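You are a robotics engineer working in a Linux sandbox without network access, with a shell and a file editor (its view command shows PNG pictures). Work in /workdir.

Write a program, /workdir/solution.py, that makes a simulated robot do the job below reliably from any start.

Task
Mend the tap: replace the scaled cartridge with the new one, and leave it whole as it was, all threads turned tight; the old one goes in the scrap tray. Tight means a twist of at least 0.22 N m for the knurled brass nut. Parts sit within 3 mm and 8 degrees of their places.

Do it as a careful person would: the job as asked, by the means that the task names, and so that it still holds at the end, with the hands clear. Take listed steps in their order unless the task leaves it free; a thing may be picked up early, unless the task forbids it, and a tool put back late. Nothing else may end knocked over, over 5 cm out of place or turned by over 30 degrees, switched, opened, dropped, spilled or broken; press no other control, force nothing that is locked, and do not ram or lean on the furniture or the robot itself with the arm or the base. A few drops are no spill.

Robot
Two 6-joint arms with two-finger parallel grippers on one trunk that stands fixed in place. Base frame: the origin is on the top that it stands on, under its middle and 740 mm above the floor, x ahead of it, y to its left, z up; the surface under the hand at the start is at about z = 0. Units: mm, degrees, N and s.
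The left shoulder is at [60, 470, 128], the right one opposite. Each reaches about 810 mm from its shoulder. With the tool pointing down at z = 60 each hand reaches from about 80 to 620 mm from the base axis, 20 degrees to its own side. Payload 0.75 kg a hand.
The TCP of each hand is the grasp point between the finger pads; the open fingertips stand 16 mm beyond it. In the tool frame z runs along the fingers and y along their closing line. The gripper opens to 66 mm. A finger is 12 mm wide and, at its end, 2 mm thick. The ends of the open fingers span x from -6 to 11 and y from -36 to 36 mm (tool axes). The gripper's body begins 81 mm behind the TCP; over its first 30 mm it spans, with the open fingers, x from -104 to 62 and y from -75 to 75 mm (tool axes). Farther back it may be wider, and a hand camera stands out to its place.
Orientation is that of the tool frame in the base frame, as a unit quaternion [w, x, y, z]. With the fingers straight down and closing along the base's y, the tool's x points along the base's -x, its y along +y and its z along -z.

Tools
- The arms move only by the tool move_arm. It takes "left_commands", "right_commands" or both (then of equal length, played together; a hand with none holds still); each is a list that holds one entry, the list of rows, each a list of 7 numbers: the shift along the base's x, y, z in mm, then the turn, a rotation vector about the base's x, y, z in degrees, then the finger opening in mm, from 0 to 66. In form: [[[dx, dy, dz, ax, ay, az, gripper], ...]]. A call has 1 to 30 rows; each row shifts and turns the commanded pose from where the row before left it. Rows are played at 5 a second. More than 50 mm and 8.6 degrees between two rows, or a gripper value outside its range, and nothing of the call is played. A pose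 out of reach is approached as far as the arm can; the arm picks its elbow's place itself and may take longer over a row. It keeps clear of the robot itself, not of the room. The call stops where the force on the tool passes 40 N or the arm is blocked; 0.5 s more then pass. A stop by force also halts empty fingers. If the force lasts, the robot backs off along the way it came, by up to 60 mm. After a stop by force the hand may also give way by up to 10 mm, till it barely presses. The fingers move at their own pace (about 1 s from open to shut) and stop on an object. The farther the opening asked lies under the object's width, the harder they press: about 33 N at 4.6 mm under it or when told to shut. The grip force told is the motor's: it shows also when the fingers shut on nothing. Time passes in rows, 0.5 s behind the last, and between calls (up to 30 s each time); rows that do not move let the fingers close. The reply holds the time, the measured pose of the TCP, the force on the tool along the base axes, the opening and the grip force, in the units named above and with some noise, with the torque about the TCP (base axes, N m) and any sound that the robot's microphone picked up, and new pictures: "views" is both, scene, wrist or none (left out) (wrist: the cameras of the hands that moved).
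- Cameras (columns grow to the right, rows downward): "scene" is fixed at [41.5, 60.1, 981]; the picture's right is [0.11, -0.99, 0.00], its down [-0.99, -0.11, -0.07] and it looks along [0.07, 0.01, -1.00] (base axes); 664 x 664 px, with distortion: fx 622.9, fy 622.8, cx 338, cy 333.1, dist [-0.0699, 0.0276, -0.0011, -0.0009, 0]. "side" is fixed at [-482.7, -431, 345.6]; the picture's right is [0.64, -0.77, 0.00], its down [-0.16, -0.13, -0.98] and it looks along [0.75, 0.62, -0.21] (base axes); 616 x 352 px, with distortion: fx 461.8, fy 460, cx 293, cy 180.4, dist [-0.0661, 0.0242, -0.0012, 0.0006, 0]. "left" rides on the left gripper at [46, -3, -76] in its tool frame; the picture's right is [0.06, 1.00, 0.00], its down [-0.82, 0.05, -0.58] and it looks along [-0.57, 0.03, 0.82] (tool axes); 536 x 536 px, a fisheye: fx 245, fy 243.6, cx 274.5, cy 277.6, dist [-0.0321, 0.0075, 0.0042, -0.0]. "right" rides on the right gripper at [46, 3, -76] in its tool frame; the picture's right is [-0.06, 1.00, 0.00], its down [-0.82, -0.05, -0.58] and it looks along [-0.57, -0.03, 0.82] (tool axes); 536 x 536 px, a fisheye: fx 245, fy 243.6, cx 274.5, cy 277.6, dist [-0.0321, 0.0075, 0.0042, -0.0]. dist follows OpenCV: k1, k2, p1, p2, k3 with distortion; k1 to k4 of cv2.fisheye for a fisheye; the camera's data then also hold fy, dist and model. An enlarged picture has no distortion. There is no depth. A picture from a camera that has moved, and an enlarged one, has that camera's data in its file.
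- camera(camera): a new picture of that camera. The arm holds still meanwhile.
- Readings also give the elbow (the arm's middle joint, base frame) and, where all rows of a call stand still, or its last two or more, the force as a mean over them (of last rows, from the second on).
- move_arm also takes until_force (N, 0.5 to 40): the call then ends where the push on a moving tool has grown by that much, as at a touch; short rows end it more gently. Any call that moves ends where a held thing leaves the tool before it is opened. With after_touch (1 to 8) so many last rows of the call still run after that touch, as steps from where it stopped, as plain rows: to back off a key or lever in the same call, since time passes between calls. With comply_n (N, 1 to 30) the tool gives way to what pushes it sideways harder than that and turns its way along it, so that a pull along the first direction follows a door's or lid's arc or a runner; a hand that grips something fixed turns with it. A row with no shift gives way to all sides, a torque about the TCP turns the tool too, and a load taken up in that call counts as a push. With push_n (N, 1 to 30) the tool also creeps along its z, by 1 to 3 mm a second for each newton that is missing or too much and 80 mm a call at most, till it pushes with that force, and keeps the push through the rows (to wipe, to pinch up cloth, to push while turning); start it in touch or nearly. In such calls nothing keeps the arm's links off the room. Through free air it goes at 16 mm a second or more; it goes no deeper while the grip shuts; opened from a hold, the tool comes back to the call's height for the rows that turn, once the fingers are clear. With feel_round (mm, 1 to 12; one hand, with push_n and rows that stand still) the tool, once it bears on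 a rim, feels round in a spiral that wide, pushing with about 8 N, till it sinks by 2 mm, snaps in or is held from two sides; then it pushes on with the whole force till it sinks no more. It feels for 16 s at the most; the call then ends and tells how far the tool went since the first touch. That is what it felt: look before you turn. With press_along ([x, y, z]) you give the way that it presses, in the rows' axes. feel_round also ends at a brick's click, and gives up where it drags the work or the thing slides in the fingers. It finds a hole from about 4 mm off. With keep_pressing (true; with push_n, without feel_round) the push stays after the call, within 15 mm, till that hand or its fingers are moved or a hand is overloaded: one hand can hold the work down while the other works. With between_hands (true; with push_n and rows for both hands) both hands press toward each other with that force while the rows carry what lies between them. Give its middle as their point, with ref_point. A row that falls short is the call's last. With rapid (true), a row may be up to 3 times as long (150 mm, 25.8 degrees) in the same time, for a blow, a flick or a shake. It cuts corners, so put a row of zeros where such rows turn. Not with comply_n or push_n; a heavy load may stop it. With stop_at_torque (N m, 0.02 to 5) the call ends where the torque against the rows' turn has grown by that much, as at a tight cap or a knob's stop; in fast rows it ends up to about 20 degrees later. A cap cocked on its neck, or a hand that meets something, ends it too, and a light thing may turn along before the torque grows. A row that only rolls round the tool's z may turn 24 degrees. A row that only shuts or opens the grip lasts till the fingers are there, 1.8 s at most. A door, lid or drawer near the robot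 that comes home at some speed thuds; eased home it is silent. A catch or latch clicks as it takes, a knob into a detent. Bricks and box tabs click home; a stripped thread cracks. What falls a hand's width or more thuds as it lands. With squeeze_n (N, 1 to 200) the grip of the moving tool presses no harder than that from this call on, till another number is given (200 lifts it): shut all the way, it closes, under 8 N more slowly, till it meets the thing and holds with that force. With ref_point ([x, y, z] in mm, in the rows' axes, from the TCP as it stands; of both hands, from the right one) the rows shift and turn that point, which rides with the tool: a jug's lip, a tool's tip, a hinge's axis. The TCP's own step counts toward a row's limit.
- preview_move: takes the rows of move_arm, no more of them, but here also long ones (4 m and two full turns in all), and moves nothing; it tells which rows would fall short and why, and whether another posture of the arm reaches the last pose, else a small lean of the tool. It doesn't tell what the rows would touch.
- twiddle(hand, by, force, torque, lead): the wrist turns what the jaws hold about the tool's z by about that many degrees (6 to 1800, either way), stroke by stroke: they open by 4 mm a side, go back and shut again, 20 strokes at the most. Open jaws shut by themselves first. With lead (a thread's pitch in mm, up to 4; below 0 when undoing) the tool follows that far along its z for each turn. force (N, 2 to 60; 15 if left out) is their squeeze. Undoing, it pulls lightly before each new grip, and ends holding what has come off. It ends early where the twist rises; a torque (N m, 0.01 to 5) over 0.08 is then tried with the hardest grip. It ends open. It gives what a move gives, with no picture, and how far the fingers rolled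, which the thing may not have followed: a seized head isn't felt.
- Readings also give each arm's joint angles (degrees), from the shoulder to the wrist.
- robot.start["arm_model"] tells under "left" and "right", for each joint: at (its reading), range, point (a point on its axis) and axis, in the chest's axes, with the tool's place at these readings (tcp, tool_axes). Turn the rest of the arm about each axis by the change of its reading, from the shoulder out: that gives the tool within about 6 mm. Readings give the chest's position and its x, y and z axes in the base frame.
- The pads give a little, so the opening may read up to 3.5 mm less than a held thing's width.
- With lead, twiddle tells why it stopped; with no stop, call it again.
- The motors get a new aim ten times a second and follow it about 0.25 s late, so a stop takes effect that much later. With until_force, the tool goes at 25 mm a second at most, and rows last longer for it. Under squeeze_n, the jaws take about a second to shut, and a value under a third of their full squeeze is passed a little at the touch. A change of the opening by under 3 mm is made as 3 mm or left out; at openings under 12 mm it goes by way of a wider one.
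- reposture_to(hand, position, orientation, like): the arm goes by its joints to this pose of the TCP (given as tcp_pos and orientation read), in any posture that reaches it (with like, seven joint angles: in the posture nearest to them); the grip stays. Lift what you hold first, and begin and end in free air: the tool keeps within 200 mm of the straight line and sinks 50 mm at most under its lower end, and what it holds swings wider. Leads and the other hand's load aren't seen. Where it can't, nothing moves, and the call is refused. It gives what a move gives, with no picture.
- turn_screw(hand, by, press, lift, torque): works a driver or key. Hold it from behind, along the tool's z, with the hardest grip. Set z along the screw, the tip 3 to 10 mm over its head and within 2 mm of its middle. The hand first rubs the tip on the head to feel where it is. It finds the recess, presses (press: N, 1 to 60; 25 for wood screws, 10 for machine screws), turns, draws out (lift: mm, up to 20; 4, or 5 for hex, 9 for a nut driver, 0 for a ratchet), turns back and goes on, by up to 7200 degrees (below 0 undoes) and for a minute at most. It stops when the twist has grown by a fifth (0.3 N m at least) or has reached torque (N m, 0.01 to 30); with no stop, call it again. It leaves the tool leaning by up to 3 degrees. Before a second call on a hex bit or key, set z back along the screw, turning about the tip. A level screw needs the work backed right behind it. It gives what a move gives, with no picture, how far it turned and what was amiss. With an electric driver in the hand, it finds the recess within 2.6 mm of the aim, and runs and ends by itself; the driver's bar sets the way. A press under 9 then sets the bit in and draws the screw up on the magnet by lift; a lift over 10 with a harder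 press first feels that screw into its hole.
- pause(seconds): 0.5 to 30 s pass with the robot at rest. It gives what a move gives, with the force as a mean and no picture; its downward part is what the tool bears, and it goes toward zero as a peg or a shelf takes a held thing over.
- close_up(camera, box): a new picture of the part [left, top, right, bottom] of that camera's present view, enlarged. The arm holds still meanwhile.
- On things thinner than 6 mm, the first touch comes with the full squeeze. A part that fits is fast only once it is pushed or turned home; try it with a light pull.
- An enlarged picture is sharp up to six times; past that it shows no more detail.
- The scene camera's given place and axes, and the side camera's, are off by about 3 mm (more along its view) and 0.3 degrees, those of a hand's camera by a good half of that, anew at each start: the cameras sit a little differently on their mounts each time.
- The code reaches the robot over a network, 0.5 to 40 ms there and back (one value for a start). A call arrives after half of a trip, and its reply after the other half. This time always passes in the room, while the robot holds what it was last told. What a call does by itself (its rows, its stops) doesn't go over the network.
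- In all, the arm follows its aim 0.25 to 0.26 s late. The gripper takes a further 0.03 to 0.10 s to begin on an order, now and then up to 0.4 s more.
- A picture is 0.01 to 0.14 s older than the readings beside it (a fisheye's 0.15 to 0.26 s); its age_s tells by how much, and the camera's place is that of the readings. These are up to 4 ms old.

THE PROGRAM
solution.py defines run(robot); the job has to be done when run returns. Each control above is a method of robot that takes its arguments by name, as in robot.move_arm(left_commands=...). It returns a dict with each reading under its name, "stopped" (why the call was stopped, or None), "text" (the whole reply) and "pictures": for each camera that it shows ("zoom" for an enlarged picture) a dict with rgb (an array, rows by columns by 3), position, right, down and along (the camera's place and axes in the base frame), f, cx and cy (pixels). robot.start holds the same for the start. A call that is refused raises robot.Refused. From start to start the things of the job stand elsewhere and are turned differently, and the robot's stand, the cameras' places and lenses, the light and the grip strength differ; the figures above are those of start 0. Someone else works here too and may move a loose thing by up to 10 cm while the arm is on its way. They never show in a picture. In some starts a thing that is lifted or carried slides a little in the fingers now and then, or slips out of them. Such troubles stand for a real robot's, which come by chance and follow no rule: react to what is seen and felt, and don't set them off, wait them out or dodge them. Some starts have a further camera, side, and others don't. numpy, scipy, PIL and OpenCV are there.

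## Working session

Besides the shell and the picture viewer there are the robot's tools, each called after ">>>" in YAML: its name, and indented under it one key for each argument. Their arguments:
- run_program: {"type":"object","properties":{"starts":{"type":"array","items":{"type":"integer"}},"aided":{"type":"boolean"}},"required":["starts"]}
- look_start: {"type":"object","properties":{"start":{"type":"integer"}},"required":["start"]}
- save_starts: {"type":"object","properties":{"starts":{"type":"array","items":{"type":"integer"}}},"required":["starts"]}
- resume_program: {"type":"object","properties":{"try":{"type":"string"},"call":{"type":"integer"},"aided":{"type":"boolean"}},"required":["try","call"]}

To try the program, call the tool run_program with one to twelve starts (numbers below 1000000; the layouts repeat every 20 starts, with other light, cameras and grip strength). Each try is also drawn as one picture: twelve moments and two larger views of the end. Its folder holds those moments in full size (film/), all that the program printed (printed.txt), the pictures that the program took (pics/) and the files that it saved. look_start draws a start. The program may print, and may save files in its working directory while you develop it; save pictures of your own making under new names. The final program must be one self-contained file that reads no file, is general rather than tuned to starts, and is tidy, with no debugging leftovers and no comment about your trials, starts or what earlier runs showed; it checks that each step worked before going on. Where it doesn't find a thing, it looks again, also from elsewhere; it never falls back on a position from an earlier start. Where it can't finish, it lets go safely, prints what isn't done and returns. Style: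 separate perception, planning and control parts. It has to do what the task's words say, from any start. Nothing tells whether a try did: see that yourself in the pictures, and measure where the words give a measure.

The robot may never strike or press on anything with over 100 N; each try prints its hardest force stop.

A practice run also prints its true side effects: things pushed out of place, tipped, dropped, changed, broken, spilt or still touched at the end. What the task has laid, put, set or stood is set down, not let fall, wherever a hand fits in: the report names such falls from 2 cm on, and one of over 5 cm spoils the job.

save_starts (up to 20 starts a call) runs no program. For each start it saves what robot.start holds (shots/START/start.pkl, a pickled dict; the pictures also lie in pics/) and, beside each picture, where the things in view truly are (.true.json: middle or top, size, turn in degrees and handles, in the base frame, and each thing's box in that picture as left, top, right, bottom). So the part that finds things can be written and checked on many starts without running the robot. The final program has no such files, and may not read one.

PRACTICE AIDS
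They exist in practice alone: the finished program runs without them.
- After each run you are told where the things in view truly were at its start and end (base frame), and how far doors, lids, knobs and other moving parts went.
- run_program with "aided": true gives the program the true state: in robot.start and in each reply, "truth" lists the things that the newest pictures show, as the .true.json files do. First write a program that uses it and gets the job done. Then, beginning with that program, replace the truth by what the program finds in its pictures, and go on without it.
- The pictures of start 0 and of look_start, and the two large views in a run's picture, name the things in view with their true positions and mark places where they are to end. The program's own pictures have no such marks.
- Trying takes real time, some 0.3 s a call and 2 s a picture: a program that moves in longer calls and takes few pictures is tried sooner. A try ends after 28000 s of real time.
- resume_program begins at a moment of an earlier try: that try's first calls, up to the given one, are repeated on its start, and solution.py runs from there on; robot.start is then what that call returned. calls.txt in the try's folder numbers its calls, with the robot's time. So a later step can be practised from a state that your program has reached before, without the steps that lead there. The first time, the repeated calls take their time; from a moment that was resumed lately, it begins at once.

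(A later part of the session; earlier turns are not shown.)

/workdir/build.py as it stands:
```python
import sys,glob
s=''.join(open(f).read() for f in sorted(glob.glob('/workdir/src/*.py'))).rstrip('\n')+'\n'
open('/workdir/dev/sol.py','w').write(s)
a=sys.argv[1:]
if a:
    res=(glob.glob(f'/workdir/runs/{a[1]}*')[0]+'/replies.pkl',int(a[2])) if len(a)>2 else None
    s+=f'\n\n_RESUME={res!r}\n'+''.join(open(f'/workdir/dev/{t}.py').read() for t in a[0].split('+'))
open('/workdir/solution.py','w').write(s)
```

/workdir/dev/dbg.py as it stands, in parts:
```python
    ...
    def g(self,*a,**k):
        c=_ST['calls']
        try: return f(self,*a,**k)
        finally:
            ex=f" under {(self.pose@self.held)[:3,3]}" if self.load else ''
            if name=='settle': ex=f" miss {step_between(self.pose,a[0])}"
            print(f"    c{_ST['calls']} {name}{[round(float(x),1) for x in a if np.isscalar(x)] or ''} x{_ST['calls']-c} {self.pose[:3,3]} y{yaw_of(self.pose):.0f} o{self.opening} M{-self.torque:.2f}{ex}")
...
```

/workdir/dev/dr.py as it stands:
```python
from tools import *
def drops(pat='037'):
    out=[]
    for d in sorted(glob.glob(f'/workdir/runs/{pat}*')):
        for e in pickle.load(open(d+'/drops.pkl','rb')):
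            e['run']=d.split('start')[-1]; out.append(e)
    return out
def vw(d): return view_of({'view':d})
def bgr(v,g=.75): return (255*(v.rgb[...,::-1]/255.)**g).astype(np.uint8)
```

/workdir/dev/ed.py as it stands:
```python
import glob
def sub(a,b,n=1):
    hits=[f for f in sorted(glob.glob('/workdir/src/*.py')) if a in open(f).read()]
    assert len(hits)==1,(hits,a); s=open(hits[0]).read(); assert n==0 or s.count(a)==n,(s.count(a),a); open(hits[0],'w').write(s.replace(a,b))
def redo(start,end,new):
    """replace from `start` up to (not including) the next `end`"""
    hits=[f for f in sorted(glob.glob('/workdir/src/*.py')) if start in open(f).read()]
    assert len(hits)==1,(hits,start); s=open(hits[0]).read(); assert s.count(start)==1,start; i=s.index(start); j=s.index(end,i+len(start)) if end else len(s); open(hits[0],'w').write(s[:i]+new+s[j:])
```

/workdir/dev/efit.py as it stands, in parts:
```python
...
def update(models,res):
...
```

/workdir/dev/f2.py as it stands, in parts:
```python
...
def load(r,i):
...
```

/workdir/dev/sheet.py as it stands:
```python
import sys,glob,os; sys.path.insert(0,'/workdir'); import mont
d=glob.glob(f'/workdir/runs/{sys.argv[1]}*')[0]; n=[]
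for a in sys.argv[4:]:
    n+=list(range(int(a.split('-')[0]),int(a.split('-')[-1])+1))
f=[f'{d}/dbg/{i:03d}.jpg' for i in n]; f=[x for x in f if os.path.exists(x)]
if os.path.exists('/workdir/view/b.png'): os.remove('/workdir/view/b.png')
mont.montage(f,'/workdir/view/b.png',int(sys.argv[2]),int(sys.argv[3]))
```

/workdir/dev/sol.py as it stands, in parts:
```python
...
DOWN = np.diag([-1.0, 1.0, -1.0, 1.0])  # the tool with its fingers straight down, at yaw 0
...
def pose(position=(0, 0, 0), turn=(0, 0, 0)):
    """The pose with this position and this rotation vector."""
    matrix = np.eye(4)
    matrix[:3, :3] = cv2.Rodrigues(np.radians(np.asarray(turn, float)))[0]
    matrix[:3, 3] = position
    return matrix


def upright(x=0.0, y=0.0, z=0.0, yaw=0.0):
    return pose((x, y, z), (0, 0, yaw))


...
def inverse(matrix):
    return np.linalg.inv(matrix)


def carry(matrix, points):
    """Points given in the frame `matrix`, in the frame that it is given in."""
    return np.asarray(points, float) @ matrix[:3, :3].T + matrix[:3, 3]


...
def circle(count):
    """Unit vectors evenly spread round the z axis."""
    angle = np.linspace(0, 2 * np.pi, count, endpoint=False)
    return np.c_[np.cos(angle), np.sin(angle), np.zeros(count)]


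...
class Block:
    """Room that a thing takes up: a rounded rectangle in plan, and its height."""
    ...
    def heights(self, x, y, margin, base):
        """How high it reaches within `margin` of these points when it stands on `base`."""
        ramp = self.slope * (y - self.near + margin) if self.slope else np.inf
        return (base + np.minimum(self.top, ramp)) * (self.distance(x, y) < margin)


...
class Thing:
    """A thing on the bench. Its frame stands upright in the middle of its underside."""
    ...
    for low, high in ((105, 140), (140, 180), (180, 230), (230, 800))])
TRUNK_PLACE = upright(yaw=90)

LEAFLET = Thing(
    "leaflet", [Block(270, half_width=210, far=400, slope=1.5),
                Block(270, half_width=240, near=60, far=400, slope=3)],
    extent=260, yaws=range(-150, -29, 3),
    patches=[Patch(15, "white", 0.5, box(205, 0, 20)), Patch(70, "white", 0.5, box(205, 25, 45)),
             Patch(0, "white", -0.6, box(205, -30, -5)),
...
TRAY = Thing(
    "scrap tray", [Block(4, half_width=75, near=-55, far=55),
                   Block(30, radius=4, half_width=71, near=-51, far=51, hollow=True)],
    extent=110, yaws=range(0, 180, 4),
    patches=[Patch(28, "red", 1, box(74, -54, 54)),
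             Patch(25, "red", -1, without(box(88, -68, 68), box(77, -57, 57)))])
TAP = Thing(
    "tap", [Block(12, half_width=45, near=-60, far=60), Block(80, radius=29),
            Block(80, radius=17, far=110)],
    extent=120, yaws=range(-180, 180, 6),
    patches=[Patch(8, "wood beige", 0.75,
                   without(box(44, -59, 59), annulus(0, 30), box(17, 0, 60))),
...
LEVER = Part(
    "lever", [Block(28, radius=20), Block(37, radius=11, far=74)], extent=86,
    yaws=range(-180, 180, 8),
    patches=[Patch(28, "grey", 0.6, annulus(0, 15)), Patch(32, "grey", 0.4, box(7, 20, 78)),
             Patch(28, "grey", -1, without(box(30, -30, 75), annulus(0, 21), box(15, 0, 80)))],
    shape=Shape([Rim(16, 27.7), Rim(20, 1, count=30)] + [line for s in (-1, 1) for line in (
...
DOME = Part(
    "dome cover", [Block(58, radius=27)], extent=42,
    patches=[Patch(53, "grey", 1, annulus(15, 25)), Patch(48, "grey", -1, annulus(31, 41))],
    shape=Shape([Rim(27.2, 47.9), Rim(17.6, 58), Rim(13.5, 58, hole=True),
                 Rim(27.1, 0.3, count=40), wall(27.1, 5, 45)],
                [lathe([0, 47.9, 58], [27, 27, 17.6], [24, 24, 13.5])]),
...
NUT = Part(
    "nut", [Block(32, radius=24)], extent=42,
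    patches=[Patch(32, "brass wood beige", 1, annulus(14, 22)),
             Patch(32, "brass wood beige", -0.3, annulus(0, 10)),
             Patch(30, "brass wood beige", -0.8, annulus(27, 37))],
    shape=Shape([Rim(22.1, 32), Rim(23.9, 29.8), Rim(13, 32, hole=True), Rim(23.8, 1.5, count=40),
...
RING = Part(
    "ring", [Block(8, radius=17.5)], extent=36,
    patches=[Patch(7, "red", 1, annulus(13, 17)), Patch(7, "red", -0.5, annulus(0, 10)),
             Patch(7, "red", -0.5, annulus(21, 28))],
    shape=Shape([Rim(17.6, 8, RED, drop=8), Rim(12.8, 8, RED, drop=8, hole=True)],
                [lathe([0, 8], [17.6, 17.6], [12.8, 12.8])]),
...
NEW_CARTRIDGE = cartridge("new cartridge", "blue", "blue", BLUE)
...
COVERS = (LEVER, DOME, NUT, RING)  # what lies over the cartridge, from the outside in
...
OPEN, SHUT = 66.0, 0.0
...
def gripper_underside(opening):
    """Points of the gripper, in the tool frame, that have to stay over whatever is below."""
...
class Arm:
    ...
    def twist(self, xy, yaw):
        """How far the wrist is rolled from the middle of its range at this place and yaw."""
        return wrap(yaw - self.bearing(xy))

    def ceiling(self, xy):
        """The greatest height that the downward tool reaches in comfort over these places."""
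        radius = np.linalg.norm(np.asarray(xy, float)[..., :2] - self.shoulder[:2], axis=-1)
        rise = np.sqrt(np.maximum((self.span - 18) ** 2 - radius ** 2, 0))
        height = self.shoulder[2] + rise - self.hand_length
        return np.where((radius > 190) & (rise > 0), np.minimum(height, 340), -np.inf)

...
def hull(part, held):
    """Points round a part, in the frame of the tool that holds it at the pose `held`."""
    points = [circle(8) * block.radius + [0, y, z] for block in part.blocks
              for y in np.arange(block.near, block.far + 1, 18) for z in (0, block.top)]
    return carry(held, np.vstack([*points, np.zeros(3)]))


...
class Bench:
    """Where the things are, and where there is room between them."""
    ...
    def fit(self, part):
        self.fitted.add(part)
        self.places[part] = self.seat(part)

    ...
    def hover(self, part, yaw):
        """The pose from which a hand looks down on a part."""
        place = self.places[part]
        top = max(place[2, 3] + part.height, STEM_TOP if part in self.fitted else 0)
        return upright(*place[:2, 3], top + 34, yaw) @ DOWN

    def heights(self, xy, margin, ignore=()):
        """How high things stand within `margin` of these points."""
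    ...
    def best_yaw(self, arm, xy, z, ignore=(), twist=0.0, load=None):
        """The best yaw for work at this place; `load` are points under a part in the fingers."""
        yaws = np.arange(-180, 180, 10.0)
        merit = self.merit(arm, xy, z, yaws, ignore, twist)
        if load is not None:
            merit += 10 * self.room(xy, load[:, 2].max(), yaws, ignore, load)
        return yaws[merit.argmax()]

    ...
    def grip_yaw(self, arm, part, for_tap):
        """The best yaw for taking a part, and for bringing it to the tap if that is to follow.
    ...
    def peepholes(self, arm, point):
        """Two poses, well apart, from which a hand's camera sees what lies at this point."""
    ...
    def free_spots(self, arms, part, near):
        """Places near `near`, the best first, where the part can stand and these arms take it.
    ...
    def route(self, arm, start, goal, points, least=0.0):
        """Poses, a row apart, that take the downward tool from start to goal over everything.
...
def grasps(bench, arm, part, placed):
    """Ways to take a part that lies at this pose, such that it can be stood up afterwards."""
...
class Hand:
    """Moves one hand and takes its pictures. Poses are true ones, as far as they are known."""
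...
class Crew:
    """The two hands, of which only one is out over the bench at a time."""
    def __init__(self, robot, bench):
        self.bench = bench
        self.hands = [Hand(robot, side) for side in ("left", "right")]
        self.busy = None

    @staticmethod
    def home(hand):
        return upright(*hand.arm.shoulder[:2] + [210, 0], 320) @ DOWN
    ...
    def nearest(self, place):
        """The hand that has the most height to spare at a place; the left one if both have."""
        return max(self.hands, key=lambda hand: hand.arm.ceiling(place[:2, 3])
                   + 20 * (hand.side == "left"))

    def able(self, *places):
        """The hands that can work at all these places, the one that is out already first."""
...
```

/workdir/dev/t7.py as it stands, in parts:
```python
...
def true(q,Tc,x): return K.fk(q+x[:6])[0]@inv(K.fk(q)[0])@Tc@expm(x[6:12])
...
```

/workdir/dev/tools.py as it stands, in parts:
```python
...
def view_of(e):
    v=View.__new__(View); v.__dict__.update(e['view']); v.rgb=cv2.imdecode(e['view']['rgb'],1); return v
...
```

```bash
cd /workdir/dev; cat > e.py <<'E'
from ed import *
sub("(radius > 190) & (rise > 0)","(radius > 135) & (rise > 0)")
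sub('''TRUNK_PLACE = upright(yaw=90)
''','''TRUNK_PLACE = upright(yaw=90)
ARM_FOOT = [Block(175, radius=76)]
''')
sub('''        self.hands = [Hand(robot, side) for side in ("left", "right")]
        self.busy = None
''','''        self.hands = [Hand(robot, side) for side in ("left", "right")]
        self.busy = None
        for hand in self.hands:
            bench.places[Thing(f"{hand.side} arm", ARM_FOOT)] = upright(*hand.arm.shoulder[:2])
''')
E
python e.py; cd ..; python build.py dbg; cd dev; cat > plan4.py <<'E'
from dr import *
from multiprocessing import Pool
import collections
class R:
    def __init__(s,st): s.start=st
def setup(i):
    st=pickle.load(open(f'/workdir/shots/{i}/start.pkl','rb')); b=Bench(); crew=Crew(R(st),b)
    TT=json.load(open(f'/workdir/shots/{i}/pics/000_scene.true.json'))['things']; g=lambda n:[x for x in TT if n in x['name']][0]
    f=sorted(glob.glob('/workdir/runs/04[1246]_start*')+glob.glob('/workdir/runs/03[3-6]_start*'),reverse=True); f=[d for d in f if int(d.split('start')[-1])%20==i and os.path.exists(d+'/log.pkl')]
    L=pickle.load(open(f[0]+'/log.pkl','rb')); b.scene=view_of(L[0])
    l=g('leaf'); b.places[LEAFLET]=upright(*l['centre'][:2],0,l['yaw'])@upright(y=-96.5+3)
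    b.places[TAP]=upright(*g('dome')['centre'][:2]); b.places[TRAY]=upright(*g('tray')['top'][:2],0,g('tray')['yaw'])
    c=[x for x in TT if x['name']=='cartridge']
    if c: b.places[NEW_CARTRIDGE]=upright(*c[0]['centre'][:2],0,c[0]['yaw'])
    hand=crew.nearest(b.places[TAP]); tap=b.places[TAP][:2,3]
    for part in COVERS:
        xy=b.free_spots([hand.arm],part,tap)[0]; held=inverse(upright(z=part.grip,yaw=-90*(part is LEVER))@DOWN)
        yaw=b.best_yaw(hand.arm,xy,part.grip,twist=hand.arm.twist(tap,-90),load=hull(part,held)); b.places[part]=upright(*xy,0,yaw+90)
    return b,crew
def gap(b,part,P):
    pts=carry(P,np.vstack([circle(12)*k.radius+[0,y,0] for k in part.blocks for y in np.arange(k.near,k.far+1,18)]))[:,:2]
    return b.heights(pts,4,{part}).max()==0 and all(np.linalg.norm(pts-s,axis=1).min()>120 for s in([60,470],[60,-470]))
def one(i):
    b,crew=setup(i); rng=np.random.default_rng(i); out=[]; tap=b.places[TAP]
    for part in (NEW_CARTRIDGE,*COVERS[::-1]):
        P0=b.places.pop(part,None)
        for k in range(0 if P0 is None else 16 if part is RING else 6):
            for _ in range(300):
                P=pose(rng.uniform(50,100)*circle(72)[rng.integers(72)])@P0@upright(yaw=rng.uniform(-30,30))
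                if gap(b,part,P): break
            res=None; h=crew.nearest(P); pe=len(b.peepholes(h.arm,np.r_[P[:2,3],20])); b.places[part]=P
            hands=crew.able(P,tap) or crew.able(P)
            if hands:
                y=b.grip_yaw(hands[0].arm,part,True); a=hands[0].arm; r=np.linalg.norm(P[:2,3]-a.shoulder[:2])
                if y is not None and (r>190 or part.grip>70 and r>160 or abs(a.twist(P[:2,3],y))<25 and r>145):
                    try: b.route(a,upright(*tap[:2,3],190,-60*np.sign(a.shoulder[1]))@DOWN,b.hover(part,y),gripper_underside(OPEN),120); res='plain'
                    except NoWay: res='NOROUTE'
            del b.places[part]
            if res is None: res='lean' if any(next(grasps(b,h.arm,part,P),None) is not None for h in crew.hands) else 'NOGRASP'
            if pe<2: res+=' NOPEEP'
            out.append((part.name,res,i,P0[:2,3].round(),P[:2,3].round(),tap[:2,3]))
        b.fit(part)
    return out
if __name__=='__main__':
    Rr=sum(Pool(2).map(one,range(20),1),[]); print(sorted(collections.Counter(r[:2] for r in Rr).items()))
    for r in Rr:
        if 'NO' in r[1]: print(*r)
E
time python plan4.py
```

```text
[(('dome cover', 'plain'), 120), (('lever', 'lean'), 44), (('lever', 'plain'), 76), (('new cartridge', 'lean'), 7), (('new cartridge', 'plain'), 113), (('nut', 'lean'), 2), (('nut', 'plain'), 118), (('ring', 'NOGRASP'), 6), (('ring', 'lean'), 8), (('ring', 'plain'), 306)]
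ring NOGRASP 0 [220. 100.] [163. 133.] [121.  50.]
ring NOGRASP 1 [ 40. 160.] [47. 78.] [121.   0.]
ring NOGRASP 1 [ 40. 160.] [56. 71.] [121.   0.]
ring NOGRASP 1 [ 40. 160.] [-6. 81.] [121.   0.]
ring NOGRASP 13 [360. 200.] [347. 124.] [271. 100.]
ring NOGRASP 13 [360. 200.] [338. 117.] [271. 100.]
real	6m0.163s
user	11m38.592s
sys	0m1.529s
```

```bash
cd /workdir/dev; cat > ex27.py <<'E'

# practice only: stand parts close to the shoulder at first
_free=Bench.free_spots; _NEAR={}
def _spots(self,arms,part,near):
    if not _NEAR:
        rng=np.random.default_rng(int(self.scene.rgb.astype(int).sum())); a,b=[(RING,NUT),(RING,LEVER),(RING,DOME)][int(self.places[TAP][0,3]//50)%3]
        _NEAR.update({a:(rng.uniform(148,165),-25),b:(rng.uniform(160,185),-80),None:0})
    if part in _NEAR:
        r,be=_NEAR.pop(part); s=arms[0].shoulder[:2]; be=np.radians(be*np.sign(s[1])); print(f'  {part.name} goes to r={r:.0f}')
        return [s+r*np.array([np.cos(be),np.sin(be)])]
    return _free(self,arms,part,near)
Bench.free_spots=_spots
E
cd ..; python build.py dbg+ex27
```

```text
(no output)
```

>>> run_program:
  starts: [90,82,83,86]

```text
start 90: the program ran to its end; ended at 647 s after 394 calls; force stops 0; side effects: none; picture: runs/049_start90/film.png
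truly, at the start (base frame, mm): cartridge middle [302.0, 137.0, 43.0], turned 23.0 degrees; chrome dome cover middle [171.0, 100.0, 87.0], turned -180.0 degrees; chrome tap lever middle [171.0, 132.0, 135.0], turned 180.0 degrees; scrap tray top [116.0, -171.0, 4.0], turned 125.0 degrees; tap leaflet middle [464.0, 115.0, 133.0], turned -90.0 degrees
truly, at the end (base frame, mm): cartridge middle [171.0, 99.0, 91.0], turned 178.0 degrees; chrome dome cover middle [171.0, 100.0, 87.0], turned -170.0 degrees; chrome tap lever middle [171.0, 132.0, 135.0], turned 179.0 degrees; scaled cartridge middle [116.0, -174.0, 47.0], turned 170.0 degrees; scrap tray top [116.0, -171.0, 4.0], turned 125.0 degrees
  nut goes to r=164
  ring goes to r=161
The tap is mended.

start 82: the program ran to its end; ended at 689 s after 417 calls; force stops 0; side effects: none; picture: runs/049_start82/film.png
truly, at the start (base frame, mm): cartridge middle [120.0, -122.0, 43.0], turned -86.0 degrees; chrome dome cover middle [271.0, 50.0, 87.0], turned -180.0 degrees; chrome tap lever middle [271.0, 82.0, 135.0], turned 180.0 degrees; scrap tray top [248.0, -272.0, 4.0], turned -91.0 degrees; tap leaflet middle [577.0, 22.0, 133.0], turned -102.0 degrees; scrap tray middle [248.0, -272.0, 15.0], turned -91.0 degrees
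truly, at the end (base frame, mm): cartridge middle [271.0, 49.0, 91.0], turned 179.0 degrees; chrome dome cover middle [271.0, 50.0, 87.0], turned 179.0 degrees; chrome tap lever middle [272.0, 82.0, 135.0], turned 179.0 degrees; scaled cartridge middle [247.0, -275.0, 47.0], turned 141.0 degrees; scrap tray top [248.0, -272.0, 4.0], turned -91.0 degrees; scrap tray middle [248.0, -272.0, 15.0], turned -91.0 degrees
  dome cover goes to r=183
  ring goes to r=156
  the nut has shifted in the fingers
  the left arm stopped: stopped in row 13 (left hand): the held thing left the tool; the commanded pose is now the measured one
The tap is mended.

start 83: the program ran to its end; ended at 603 s after 375 calls; force stops 0; side effects: none; picture: runs/049_start83/film.png
truly, at the start (base frame, mm): cartridge middle [189.0, -22.0, 43.0], turned 65.0 degrees; chrome dome cover middle [221.0, 100.0, 87.0], turned -180.0 degrees; chrome tap lever middle [221.0, 132.0, 135.0], turned -180.0 degrees; scrap tray top [258.0, -172.0, 4.0], turned -111.0 degrees; scrap tray middle [258.0, -172.0, 15.0], turned -111.0 degrees; tap leaflet middle [522.0, 313.0, 133.0], turned -108.0 degrees
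truly, at the end (base frame, mm): cartridge middle [221.0, 99.0, 91.0], turned -180.0 degrees; chrome dome cover middle [221.0, 100.0, 87.0], turned 169.0 degrees; chrome tap lever middle [221.0, 132.0, 135.0], turned -180.0 degrees; scaled cartridge middle [253.0, -179.0, 47.0], turned 148.0 degrees; scrap tray top [258.0, -172.0, 4.0], turned -111.0 degrees; tap leaflet middle [522.0, 313.0, 133.0], turned -108.0 degrees; scrap tray middle [258.0, -172.0, 15.0], turned -111.0 degrees
  lever goes to r=162
  the left arm stopped: the arm would meet the robot's body
  ring goes to r=158
The tap is mended.

start 86: the program ran to its end; ended at 621 s after 374 calls; force stops 0; side effects: none; picture: runs/049_start86/film.png
truly, at the start (base frame, mm): cartridge middle [158.0, -1.0, 43.0], turned -128.0 degrees; chrome dome cover middle [121.0, 100.0, 87.0], turned -180.0 degrees; chrome tap lever middle [121.0, 132.0, 135.0], turned 180.0 degrees; scrap tray top [123.0, -162.0, 4.0], turned -89.0 degrees; tap leaflet middle [460.0, 332.0, 133.0], turned -69.0 degrees
truly, at the end (base frame, mm): cartridge middle [121.0, 99.0, 91.0], turned 179.0 degrees; chrome dome cover middle [121.0, 100.0, 87.0], turned -176.0 degrees; chrome tap lever middle [121.0, 132.0, 135.0], turned -180.0 degrees; scaled cartridge middle [125.0, -165.0, 47.0], turned 171.0 degrees; scrap tray top [123.0, -162.0, 4.0], turned -89.0 degrees; tap leaflet middle [460.0, 332.0, 133.0], turned -69.0 degrees
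  dome cover goes to r=165
  ring goes to r=164
The tap is mended.
```

```bash
cd /workdir; python build.py dbg
```

```text
(no output)
```

>>> run_program:
  starts: [92,93,94,95,96,97,98,99,100,101,102,103]

```text
start 92: the program ran to its end; ended at 666 s after 326 calls; force stops 0; side effects: none; picture: runs/050_start92/film.png
truly, at the start (base frame, mm): cartridge middle [285.0, 149.0, 43.0], turned -146.0 degrees; chrome dome cover middle [171.0, 100.0, 87.0], turned -180.0 degrees; chrome tap lever middle [171.0, 132.0, 135.0], turned 180.0 degrees; scrap tray top [112.0, -143.0, 4.0], turned -68.0 degrees; tap leaflet middle [468.0, 133.0, 133.0], turned -95.0 degrees
truly, at the end (base frame, mm): cartridge middle [171.0, 99.0, 91.0], turned 180.0 degrees; red clamp ring middle [459.0, 417.0, 4.0], turned -80.0 degrees; knurled brass nut middle [303.0, 380.0, 16.0], turned -25.0 degrees; chrome dome cover middle [260.0, 263.0, 29.0], turned -150.0 degrees; chrome tap lever middle [54.0, 214.0, 18.0], turned 160.0 degrees; scaled cartridge middle [114.0, -144.0, 47.0], turned 170.0 degrees; scrap tray top [112.0, -143.0, 4.0], turned -68.0 degrees
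  the ring does not stand where it was
  no hand can get at the ring
  no hand can get at the ring
  no hand can get at the ring
  no hand can get at the ring
  no hand can get at the ring
  no hand can get at the ring
  no hand can get at the ring
  no hand can get at the ring
  no hand can get at the ring
Stopped: it went wrong again and again. Not done: fit the ring; fit the nut; fit the dome cover; fit the lever; move the hands clear.

start 93: the program ran to its end; ended at 574 s after 370 calls; force stops 0; side effects: none; picture: runs/050_start93/film.png
truly, at the start (base frame, mm): cartridge middle [174.0, 118.0, 43.0], turned 171.0 degrees; chrome dome cover middle [271.0, 100.0, 87.0], turned -180.0 degrees; chrome tap lever middle [271.0, 132.0, 135.0], turned 180.0 degrees; scrap tray top [288.0, -104.0, 4.0], turned 24.0 degrees; tap leaflet middle [507.0, 155.0, 133.0], turned -90.0 degrees
truly, at the end (base frame, mm): cartridge middle [271.0, 99.0, 91.0], turned -179.0 degrees; chrome dome cover middle [271.0, 100.0, 87.0], turned -180.0 degrees; chrome tap lever middle [270.0, 132.0, 135.0], turned -178.0 degrees; scaled cartridge middle [287.0, -107.0, 47.0], turned 149.0 degrees; scrap tray top [288.0, -104.0, 4.0], turned 24.0 degrees
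The tap is mended.

start 94: the program ran to its end; ended at 617 s after 393 calls; force stops 0; side effects: none; picture: runs/050_start94/film.png
truly, at the start (base frame, mm): cartridge middle [385.0, -82.0, 43.0], turned -154.0 degrees; chrome dome cover middle [271.0, 0.0, 87.0], turned -180.0 degrees; chrome tap lever middle [271.0, 32.0, 135.0], turned -180.0 degrees; scrap tray top [249.0, -162.0, 4.0], turned 5.0 degrees; scrap tray middle [249.0, -162.0, 15.0], turned 5.0 degrees; tap leaflet middle [528.0, 210.0, 133.0], turned -88.0 degrees
truly, at the end (base frame, mm): cartridge middle [271.0, -2.0, 91.0], turned -179.0 degrees; chrome dome cover middle [271.0, 0.0, 87.0], turned 170.0 degrees; chrome tap lever middle [270.0, 32.0, 135.0], turned -178.0 degrees; scaled cartridge middle [248.0, -166.0, 47.0], turned 150.0 degrees; scrap tray top [249.0, -162.0, 4.0], turned 5.0 degrees; tap leaflet middle [528.0, 210.0, 133.0], turned -88.0 degrees; scrap tray middle [249.0, -162.0, 15.0], turned 5.0 degrees
  the new cartridge has shifted in the fingers
The tap is mended.

start 95: the program ran to its end; ended at 596 s after 375 calls; force stops 0; side effects: none; picture: runs/050_start95/film.png
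truly, at the start (base frame, mm): cartridge middle [106.0, -45.0, 43.0], turned 159.0 degrees; chrome dome cover middle [221.0, 50.0, 87.0], turned -180.0 degrees; chrome tap lever middle [221.0, 82.0, 135.0], turned -180.0 degrees; scrap tray top [276.0, -107.0, 4.0], turned -93.0 degrees; scrap tray middle [276.0, -107.0, 15.0], turned -93.0 degrees; tap leaflet middle [463.0, 79.0, 133.0], turned -89.0 degrees
truly, at the end (base frame, mm): cartridge middle [221.0, 49.0, 91.0], turned 179.0 degrees; chrome dome cover middle [221.0, 50.0, 87.0], turned 179.0 degrees; chrome tap lever middle [220.0, 82.0, 135.0], turned -178.0 degrees; scaled cartridge middle [273.0, -109.0, 47.0], turned 149.0 degrees; scrap tray top [276.0, -107.0, 4.0], turned -93.0 degrees
The tap is mended.

start 96: the program ran to its end; ended at 617 s after 392 calls; force stops 0; side effects: none; picture: runs/050_start96/film.png
truly, at the start (base frame, mm): cartridge middle [332.0, -26.0, 43.0], turned -69.0 degrees; chrome dome cover middle [271.0, 50.0, 87.0], turned -180.0 degrees; chrome tap lever middle [271.0, 82.0, 135.0], turned -180.0 degrees; scrap tray top [190.0, -223.0, 4.0], turned -89.0 degrees; scrap tray middle [190.0, -223.0, 15.0], turned -89.0 degrees; tap leaflet middle [655.0, 32.0, 133.0], turned -86.0 degrees
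truly, at the end (base frame, mm): cartridge middle [271.0, 49.0, 91.0], turned 179.0 degrees; chrome dome cover middle [271.0, 50.0, 87.0], turned -170.0 degrees; chrome tap lever middle [270.0, 82.0, 135.0], turned -178.0 degrees; scaled cartridge middle [188.0, -226.0, 47.0], turned 149.0 degrees; scrap tray top [190.0, -223.0, 4.0], turned -89.0 degrees; scrap tray middle [190.0, -223.0, 15.0], turned -89.0 degrees
The tap is mended.

start 97: the program ran to its end; ended at 588 s after 365 calls; force stops 0; side effects: none; picture: runs/050_start97/film.png
truly, at the start (base frame, mm): cartridge middle [45.0, 216.0, 43.0], turned 125.0 degrees; chrome dome cover middle [121.0, 100.0, 87.0], turned -180.0 degrees; chrome tap lever middle [121.0, 132.0, 135.0], turned 180.0 degrees; scrap tray top [46.0, -159.0, 4.0], turned -62.0 degrees; tap leaflet middle [501.0, 192.0, 133.0], turned -85.0 degrees
truly, at the end (base frame, mm): cartridge middle [121.0, 98.0, 91.0], turned 179.0 degrees; chrome dome cover middle [121.0, 100.0, 87.0], turned -178.0 degrees; chrome tap lever middle [121.0, 132.0, 135.0], turned 180.0 degrees; scaled cartridge middle [44.0, -159.0, 47.0], turned -180.0 degrees; scrap tray top [46.0, -159.0, 4.0], turned -62.0 degrees; tap leaflet middle [501.0, 192.0, 133.0], turned -85.0 degrees
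The tap is mended.

start 98: the program ran to its end; ended at 605 s after 383 calls; force stops 0; side effects: none; picture: runs/050_start98/film.png
truly, at the start (base frame, mm): cartridge middle [284.0, 207.0, 43.0], turned 99.0 degrees; chrome dome cover middle [221.0, 50.0, 87.0], turned -180.0 degrees; chrome tap lever middle [221.0, 82.0, 135.0], turned 180.0 degrees; scrap tray top [186.0, -234.0, 4.0], turned -67.0 degrees; tap leaflet middle [575.0, 178.0, 133.0], turned -78.0 degrees; scrap tray middle [186.0, -234.0, 15.0], turned -67.0 degrees
truly, at the end (base frame, mm): cartridge middle [221.0, 49.0, 91.0], turned 178.0 degrees; chrome dome cover middle [221.0, 50.0, 87.0], turned 177.0 degrees; chrome tap lever middle [221.0, 82.0, 135.0], turned 180.0 degrees; scaled cartridge middle [186.0, -237.0, 47.0], turned 150.0 degrees; scrap tray top [186.0, -234.0, 4.0], turned -67.0 degrees; scrap tray middle [186.0, -234.0, 15.0], turned -67.0 degrees
The tap is mended.

start 99: the program ran to its end; ended at 628 s after 392 calls; force stops 0; side effects: none; picture: runs/050_start99/film.png
truly, at the start (base frame, mm): cartridge middle [330.0, 35.0, 43.0], turned 45.0 degrees; chrome dome cover middle [221.0, 100.0, 87.0], turned -180.0 degrees; chrome tap lever middle [221.0, 132.0, 135.0], turned 180.0 degrees; scrap tray top [274.0, -94.0, 4.0], turned 179.0 degrees; scrap tray middle [274.0, -94.0, 15.0], turned 179.0 degrees; tap leaflet middle [528.0, 119.0, 133.0], turned -108.0 degrees
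truly, at the end (base frame, mm): cartridge middle [221.0, 98.0, 91.0], turned 179.0 degrees; chrome dome cover middle [221.0, 100.0, 87.0], turned 179.0 degrees; chrome tap lever middle [220.0, 132.0, 135.0], turned -178.0 degrees; scaled cartridge middle [274.0, -98.0, 47.0], turned 150.0 degrees; scrap tray top [274.0, -94.0, 4.0], turned 179.0 degrees
The tap is mended.

start 100: the program ran to its end; ended at 552 s after 332 calls; force stops 0; side effects: none; picture: runs/050_start100/film.png
truly, at the start (base frame, mm): cartridge middle [201.0, -24.0, 43.0], turned 81.0 degrees; chrome dome cover middle [121.0, 50.0, 87.0], turned -180.0 degrees; chrome tap lever middle [121.0, 82.0, 135.0], turned -180.0 degrees; scrap tray top [183.0, -117.0, 4.0], turned -2.0 degrees; tap leaflet middle [416.0, 16.0, 133.0], turned -100.0 degrees; scrap tray middle [183.0, -117.0, 15.0], turned -2.0 degrees
truly, at the end (base frame, mm): cartridge middle [121.0, 49.0, 91.0], turned -179.0 degrees; chrome dome cover middle [121.0, 50.0, 87.0], turned -180.0 degrees; chrome tap lever middle [121.0, 82.0, 135.0], turned 180.0 degrees; scaled cartridge middle [184.0, -121.0, 47.0], turned 159.0 degrees; scrap tray top [183.0, -117.0, 4.0], turned -2.0 degrees
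The tap is mended.

start 101: the program ran to its end; ended at 1247 s after 371 calls; force stops 5, the hardest at 55 N; side effects: none; picture: runs/050_start101/film.png
truly, at the start (base frame, mm): cartridge middle [251.0, -23.0, 43.0], turned 18.0 degrees; chrome dome cover middle [121.0, 0.0, 87.0], turned -180.0 degrees; chrome tap lever middle [121.0, 32.0, 135.0], turned 180.0 degrees; scrap tray top [68.0, -247.0, 4.0], turned -55.0 degrees; tap leaflet middle [428.0, 90.0, 133.0], turned -96.0 degrees; scrap tray middle [68.0, -247.0, 15.0], turned -55.0 degrees
truly, at the end (base frame, mm): cartridge middle [251.0, -23.0, 43.0], turned 18.0 degrees; chrome dome cover middle [121.0, 0.0, 87.0], turned 180.0 degrees; chrome tap lever middle [126.0, 32.0, 135.0], turned 171.0 degrees; scrap tray top [68.0, -247.0, 4.0], turned -55.0 degrees; tap leaflet middle [430.0, 89.0, 133.0], turned -96.0 degrees
  the lever does not show on the tap
  the left arm stopped: stopped in row 4 (left hand): the force on the tool passed its limit at 55 N (the readings are from after the stop); the commanded pose is now the measured one
  the lever is not between the fingers as it should be
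  the left arm stopped: stopped in row 5 (left hand): the force on the tool passed its limit at 43 N (the readings are from after the stop) (hand on the other arm); the commanded pose is now the measured one
  the lever is not between the fingers as it should be
  the lever is not between the fingers as it should be
  the left arm stopped: stopped in row 2 (left hand): the force on the tool passed its limit at 42 N (the readings are from after the stop); the commanded pose is now the measured one
  the left arm stopped: stopped in row 3 (left hand): the force on the tool passed its limit at 40 N (the readings are from after the stop); the commanded pose is now the measured one
  the left arm stopped: stopped in row 3 (left hand): the force on the tool passed its limit at 41 N (the readings are from after the stop); the commanded pose is now the measured one
  the right hand does not get to its aim
Stopped: it went wrong again and again. Not done: take off the lever; take off the dome cover; take off the nut; take off the ring; put the scaled cartridge into the scrap tray; fit the new cartridge; fit the ring; fit the nut; fit the dome cover; fit the lever; move the hands clear.

start 102: the program ran to its end; ended at 657 s after 408 calls; force stops 0; side effects: none; picture: runs/050_start102/film.png
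truly, at the start (base frame, mm): cartridge middle [120.0, -122.0, 43.0], turned -86.0 degrees; chrome dome cover middle [271.0, 50.0, 87.0], turned -180.0 degrees; chrome tap lever middle [271.0, 82.0, 135.0], turned 180.0 degrees; scrap tray top [248.0, -272.0, 4.0], turned -91.0 degrees; scrap tray middle [248.0, -272.0, 15.0], turned -91.0 degrees; tap leaflet middle [577.0, 22.0, 133.0], turned -102.0 degrees
truly, at the end (base frame, mm): cartridge middle [271.0, 48.0, 91.0], turned 177.0 degrees; chrome dome cover middle [271.0, 50.0, 87.0], turned -176.0 degrees; chrome tap lever middle [271.0, 82.0, 135.0], turned -179.0 degrees; scaled cartridge middle [246.0, -276.0, 47.0], turned 140.0 degrees; scrap tray top [248.0, -272.0, 4.0], turned -91.0 degrees; scrap tray middle [248.0, -272.0, 15.0], turned -91.0 degrees
The tap is mended.

start 103: the program ran to its end; ended at 591 s after 379 calls; force stops 0; side effects: none; picture: runs/050_start103/film.png
truly, at the start (base frame, mm): cartridge middle [189.0, -22.0, 43.0], turned 65.0 degrees; chrome dome cover middle [221.0, 100.0, 87.0], turned -180.0 degrees; chrome tap lever middle [221.0, 132.0, 135.0], turned -180.0 degrees; scrap tray top [258.0, -172.0, 4.0], turned -111.0 degrees; scrap tray middle [258.0, -172.0, 15.0], turned -111.0 degrees; tap leaflet middle [522.0, 313.0, 133.0], turned -108.0 degrees
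truly, at the end (base frame, mm): cartridge middle [221.0, 99.0, 91.0], turned -178.0 degrees; chrome dome cover middle [221.0, 100.0, 87.0], turned 178.0 degrees; chrome tap lever middle [221.0, 132.0, 135.0], turned 179.0 degrees; scaled cartridge middle [254.0, -181.0, 47.0], turned 149.0 degrees; scrap tray top [258.0, -172.0, 4.0], turned -111.0 degrees; tap leaflet middle [522.0, 313.0, 133.0], turned -108.0 degrees; scrap tray middle [258.0, -172.0, 15.0], turned -111.0 degrees
The tap is mended.
```

```bash
cd /workdir/dev; head -32 ../runs/050_start101/log.txt | sed -E 's/ +/ /g' | cut -c1-190; echo; grep -E "ring" ../runs/050_start92/log.txt | sed -E 's/ +/ /g' | cut -c1-150 | head -12; python sheet.py 050_start101 5 360 0 1 4 5 6 7 8 9 10 11
```

```text
find the things
 #0 t7 search leaflet (radial,330) s0.92 [332.7 98. 0. ] y-96.0 t0.0
 #1 t7 search tap (radial,420) s0.84 [120. 0. 0.] y-0.0 t0.0
 #2 t7 search scrap tray (radial,420) s0.99 [ 70. -245.7 0. ] y124.0 t0.0
 #3 t7 search new cartridge (radial,420) s0.87 [250. -23.8 0. ] y-0.0 t0.0
 #4 t15 match FINGERS s0.75 [-2.5 -0.7 0.6] y0.1 t0.1 d[-2.5 -0.7 0.6 0. -0.1 0.1]
 #5 t15 search tap (fisheye,80) s0.64 [108. -20. 0.] y-174.0 t0.0
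 #6 t15 match BOARD s0.68 [109.1 -25.6 9.4] y-176.8 t3.9 d[-0.5 5.7 9.4 0.5 -3.9 -2.8]
 #7 t15 match tap s0.65 [109.1 -27.6 6.3] y-176.6 t3.5 d[-0.1 1.9 -3.1 2.5 2.2 0.1]
 cal [ 2.5 1.3 -1.8 0. 3.9 27. ] [ 0.7 -1.5 -1.9] [-0.2 -0. -0.1] [157.5 9.1 0. ] y-151.7 t0.0 res [ 0.2 -0.2 0.2] 0.2
 #8 t18 match tap s0.22 [154.8 14.8 1.5] y-152.8 t1.0 d[-0.3 -6.3 1.5 -0.2 -0.9 -1.1]
 #9 t22 match tap s0.18 [160. 8.9 -2.4] y-151.9 t0.5 d[-2.1 1.3 -2.4 0.3 0.4 -0.1]
 #10 t26 match tap s0.18 [158.8 12.5 -1. ] y-152.0 t0.5 d[-2.8 -2.4 -1. 0. 0.5 -0.3]
take off the lever
 #11 t30 match lever s0.14 [157.7 10.7 117.4] y-152.3 t0.2 d[-1. -1.3 0.4 0. 0.2 -0.5]
 #12 t30 match lever s0.14 [158.2 10.2 117.3] y-153.6 t1.7 d[-1.1 -0.6 0.3 1.6 0.7 -1.9]
 #13 t30 match lever s0.16 [158.2 11.5 119.7] y-154.1 t2.1 d[-1.8 -1.8 -2.3 0.2 2.1 -2.4]
 #14 t30 match lever s0.13 [158.3 9.8 125.2] y-151.1 t1.3 d[-1.1 -0.2 -1.8 1.2 -0.5 0.6]
 #15 t30 match lever s0.13 [158.9 12.3 131.4] y-154.6 t2.2 d[-2.8 -2.2 -0.6 1.9 1.3 -2.8]
 #16 t30 match lever s0.14 [159.5 13.5 138.8] y-152.4 t2.4 d[-3.9 -3. 1.8 1. 2.2 -0.6]
 the lever does not show on the tap
 c18 set_fingers[60.6] x1 [158.1 9.3 186.3] y-62 o60.9 M-0.05
 c20 set_fingers[80.9] x1 [158.5 9.2 188.8] y-62 o66.0 M-0.02
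 #17 t36 match lever s0.09 [156.7 8.8 117.7] y-150.9 t0.0 d[ 0.8 -0.1 0.7 0. -0. 0.8]
 #18 t36 match lever s0.11 [155.4 9.5 117.5] y-149.6 t1.6 d[ 1.7 -1.3 0.5 1.3 0.9 2.2]
 #19 t36 match lever s0.11 [160.1 9.6 120.9] y-151.9 t2.3 d[-2.5 0.8 -1.1 2.1 -0.9 -0.2]
 #20 t36 match lever s0.12 [155.3 7.5 126.2] y-159.2 t1.5 d[ 2.7 0.4 -0.8 0. -1.5 -7.5]
 #21 t36 match lever s0.10 [155.2 9.2 135.3] y-153.1 t0.4 d[ 2. -1.2 3.3 -0.4 -0.1 -1.4]
 #22 t36 match lever s0.12 [155.7 8.1 137.3] y-150.3 t1.4 d[ 2. 0. 0.3 0. -1.4 1.4]
 #23 t53 !! likeness lever at [157.5 9.1 100. ] s0.05 mid[116.7 -30.9 156.8] t64
 #24 t78 !! likeness lever at [157.5 9.1 20. ] s0.02 mid[127.2 -33.7 19.1] t93
 #25 t108 match FINGERS s0.83 [-0.4 -1.8 -0.7] y0.0 t0.2 d[-0.4 -1.8 -0.7 0.1 -0. 0. ]

take off the ring
 #29 t183 match ring s0.84 [168.2 98.3 89.3] y-0.1 t0.1 d[ 0. -0.5 -0.7 -0.1 -0. -0. ]
 #33 t199 match ring s0.86 [378.3 418.9 23.7] y100.2 t3.0 d[-0.9 0.9 -0.7 -2.3 -1.1 0. ]
 #34 t210 search ring (None,25) s1.00 [384. 419.1 0. ] y-0.0 t0.0
 #35 t210 match ring s0.82 [384.1 419.6 -0.3] y100.3 t0.4 d[ 0.4 -0.2 -0.3 -0.2 -0.3 -0. ]
fit the ring
 #76 t344 search ring (None,25) s0.00 [379.3 417.2 -0.3] y-0.0 t0.0
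 #77 t344 match ring s0.00 [379.5 417.5 -0.8] y100.3 t0.0 d[ 0.3 -0.3 -0.5 0. -0. -0. ]
 the ring does not stand where it was
 #78 t362 !! likeness ring at [448.1 415.6 20. ] s0.31 mid[456.6 416.3 7. ] t6
 #79 t377 search ring (None,25) s1.00 [456.6 416.6 0. ] y-0.0 t0.0
 #80 t377 match ring s0.83 [457.6 416.9 -1. ] y6.1 t0.1 d[ 1. 0.1 -1. 0. -0.1 0. ]
```

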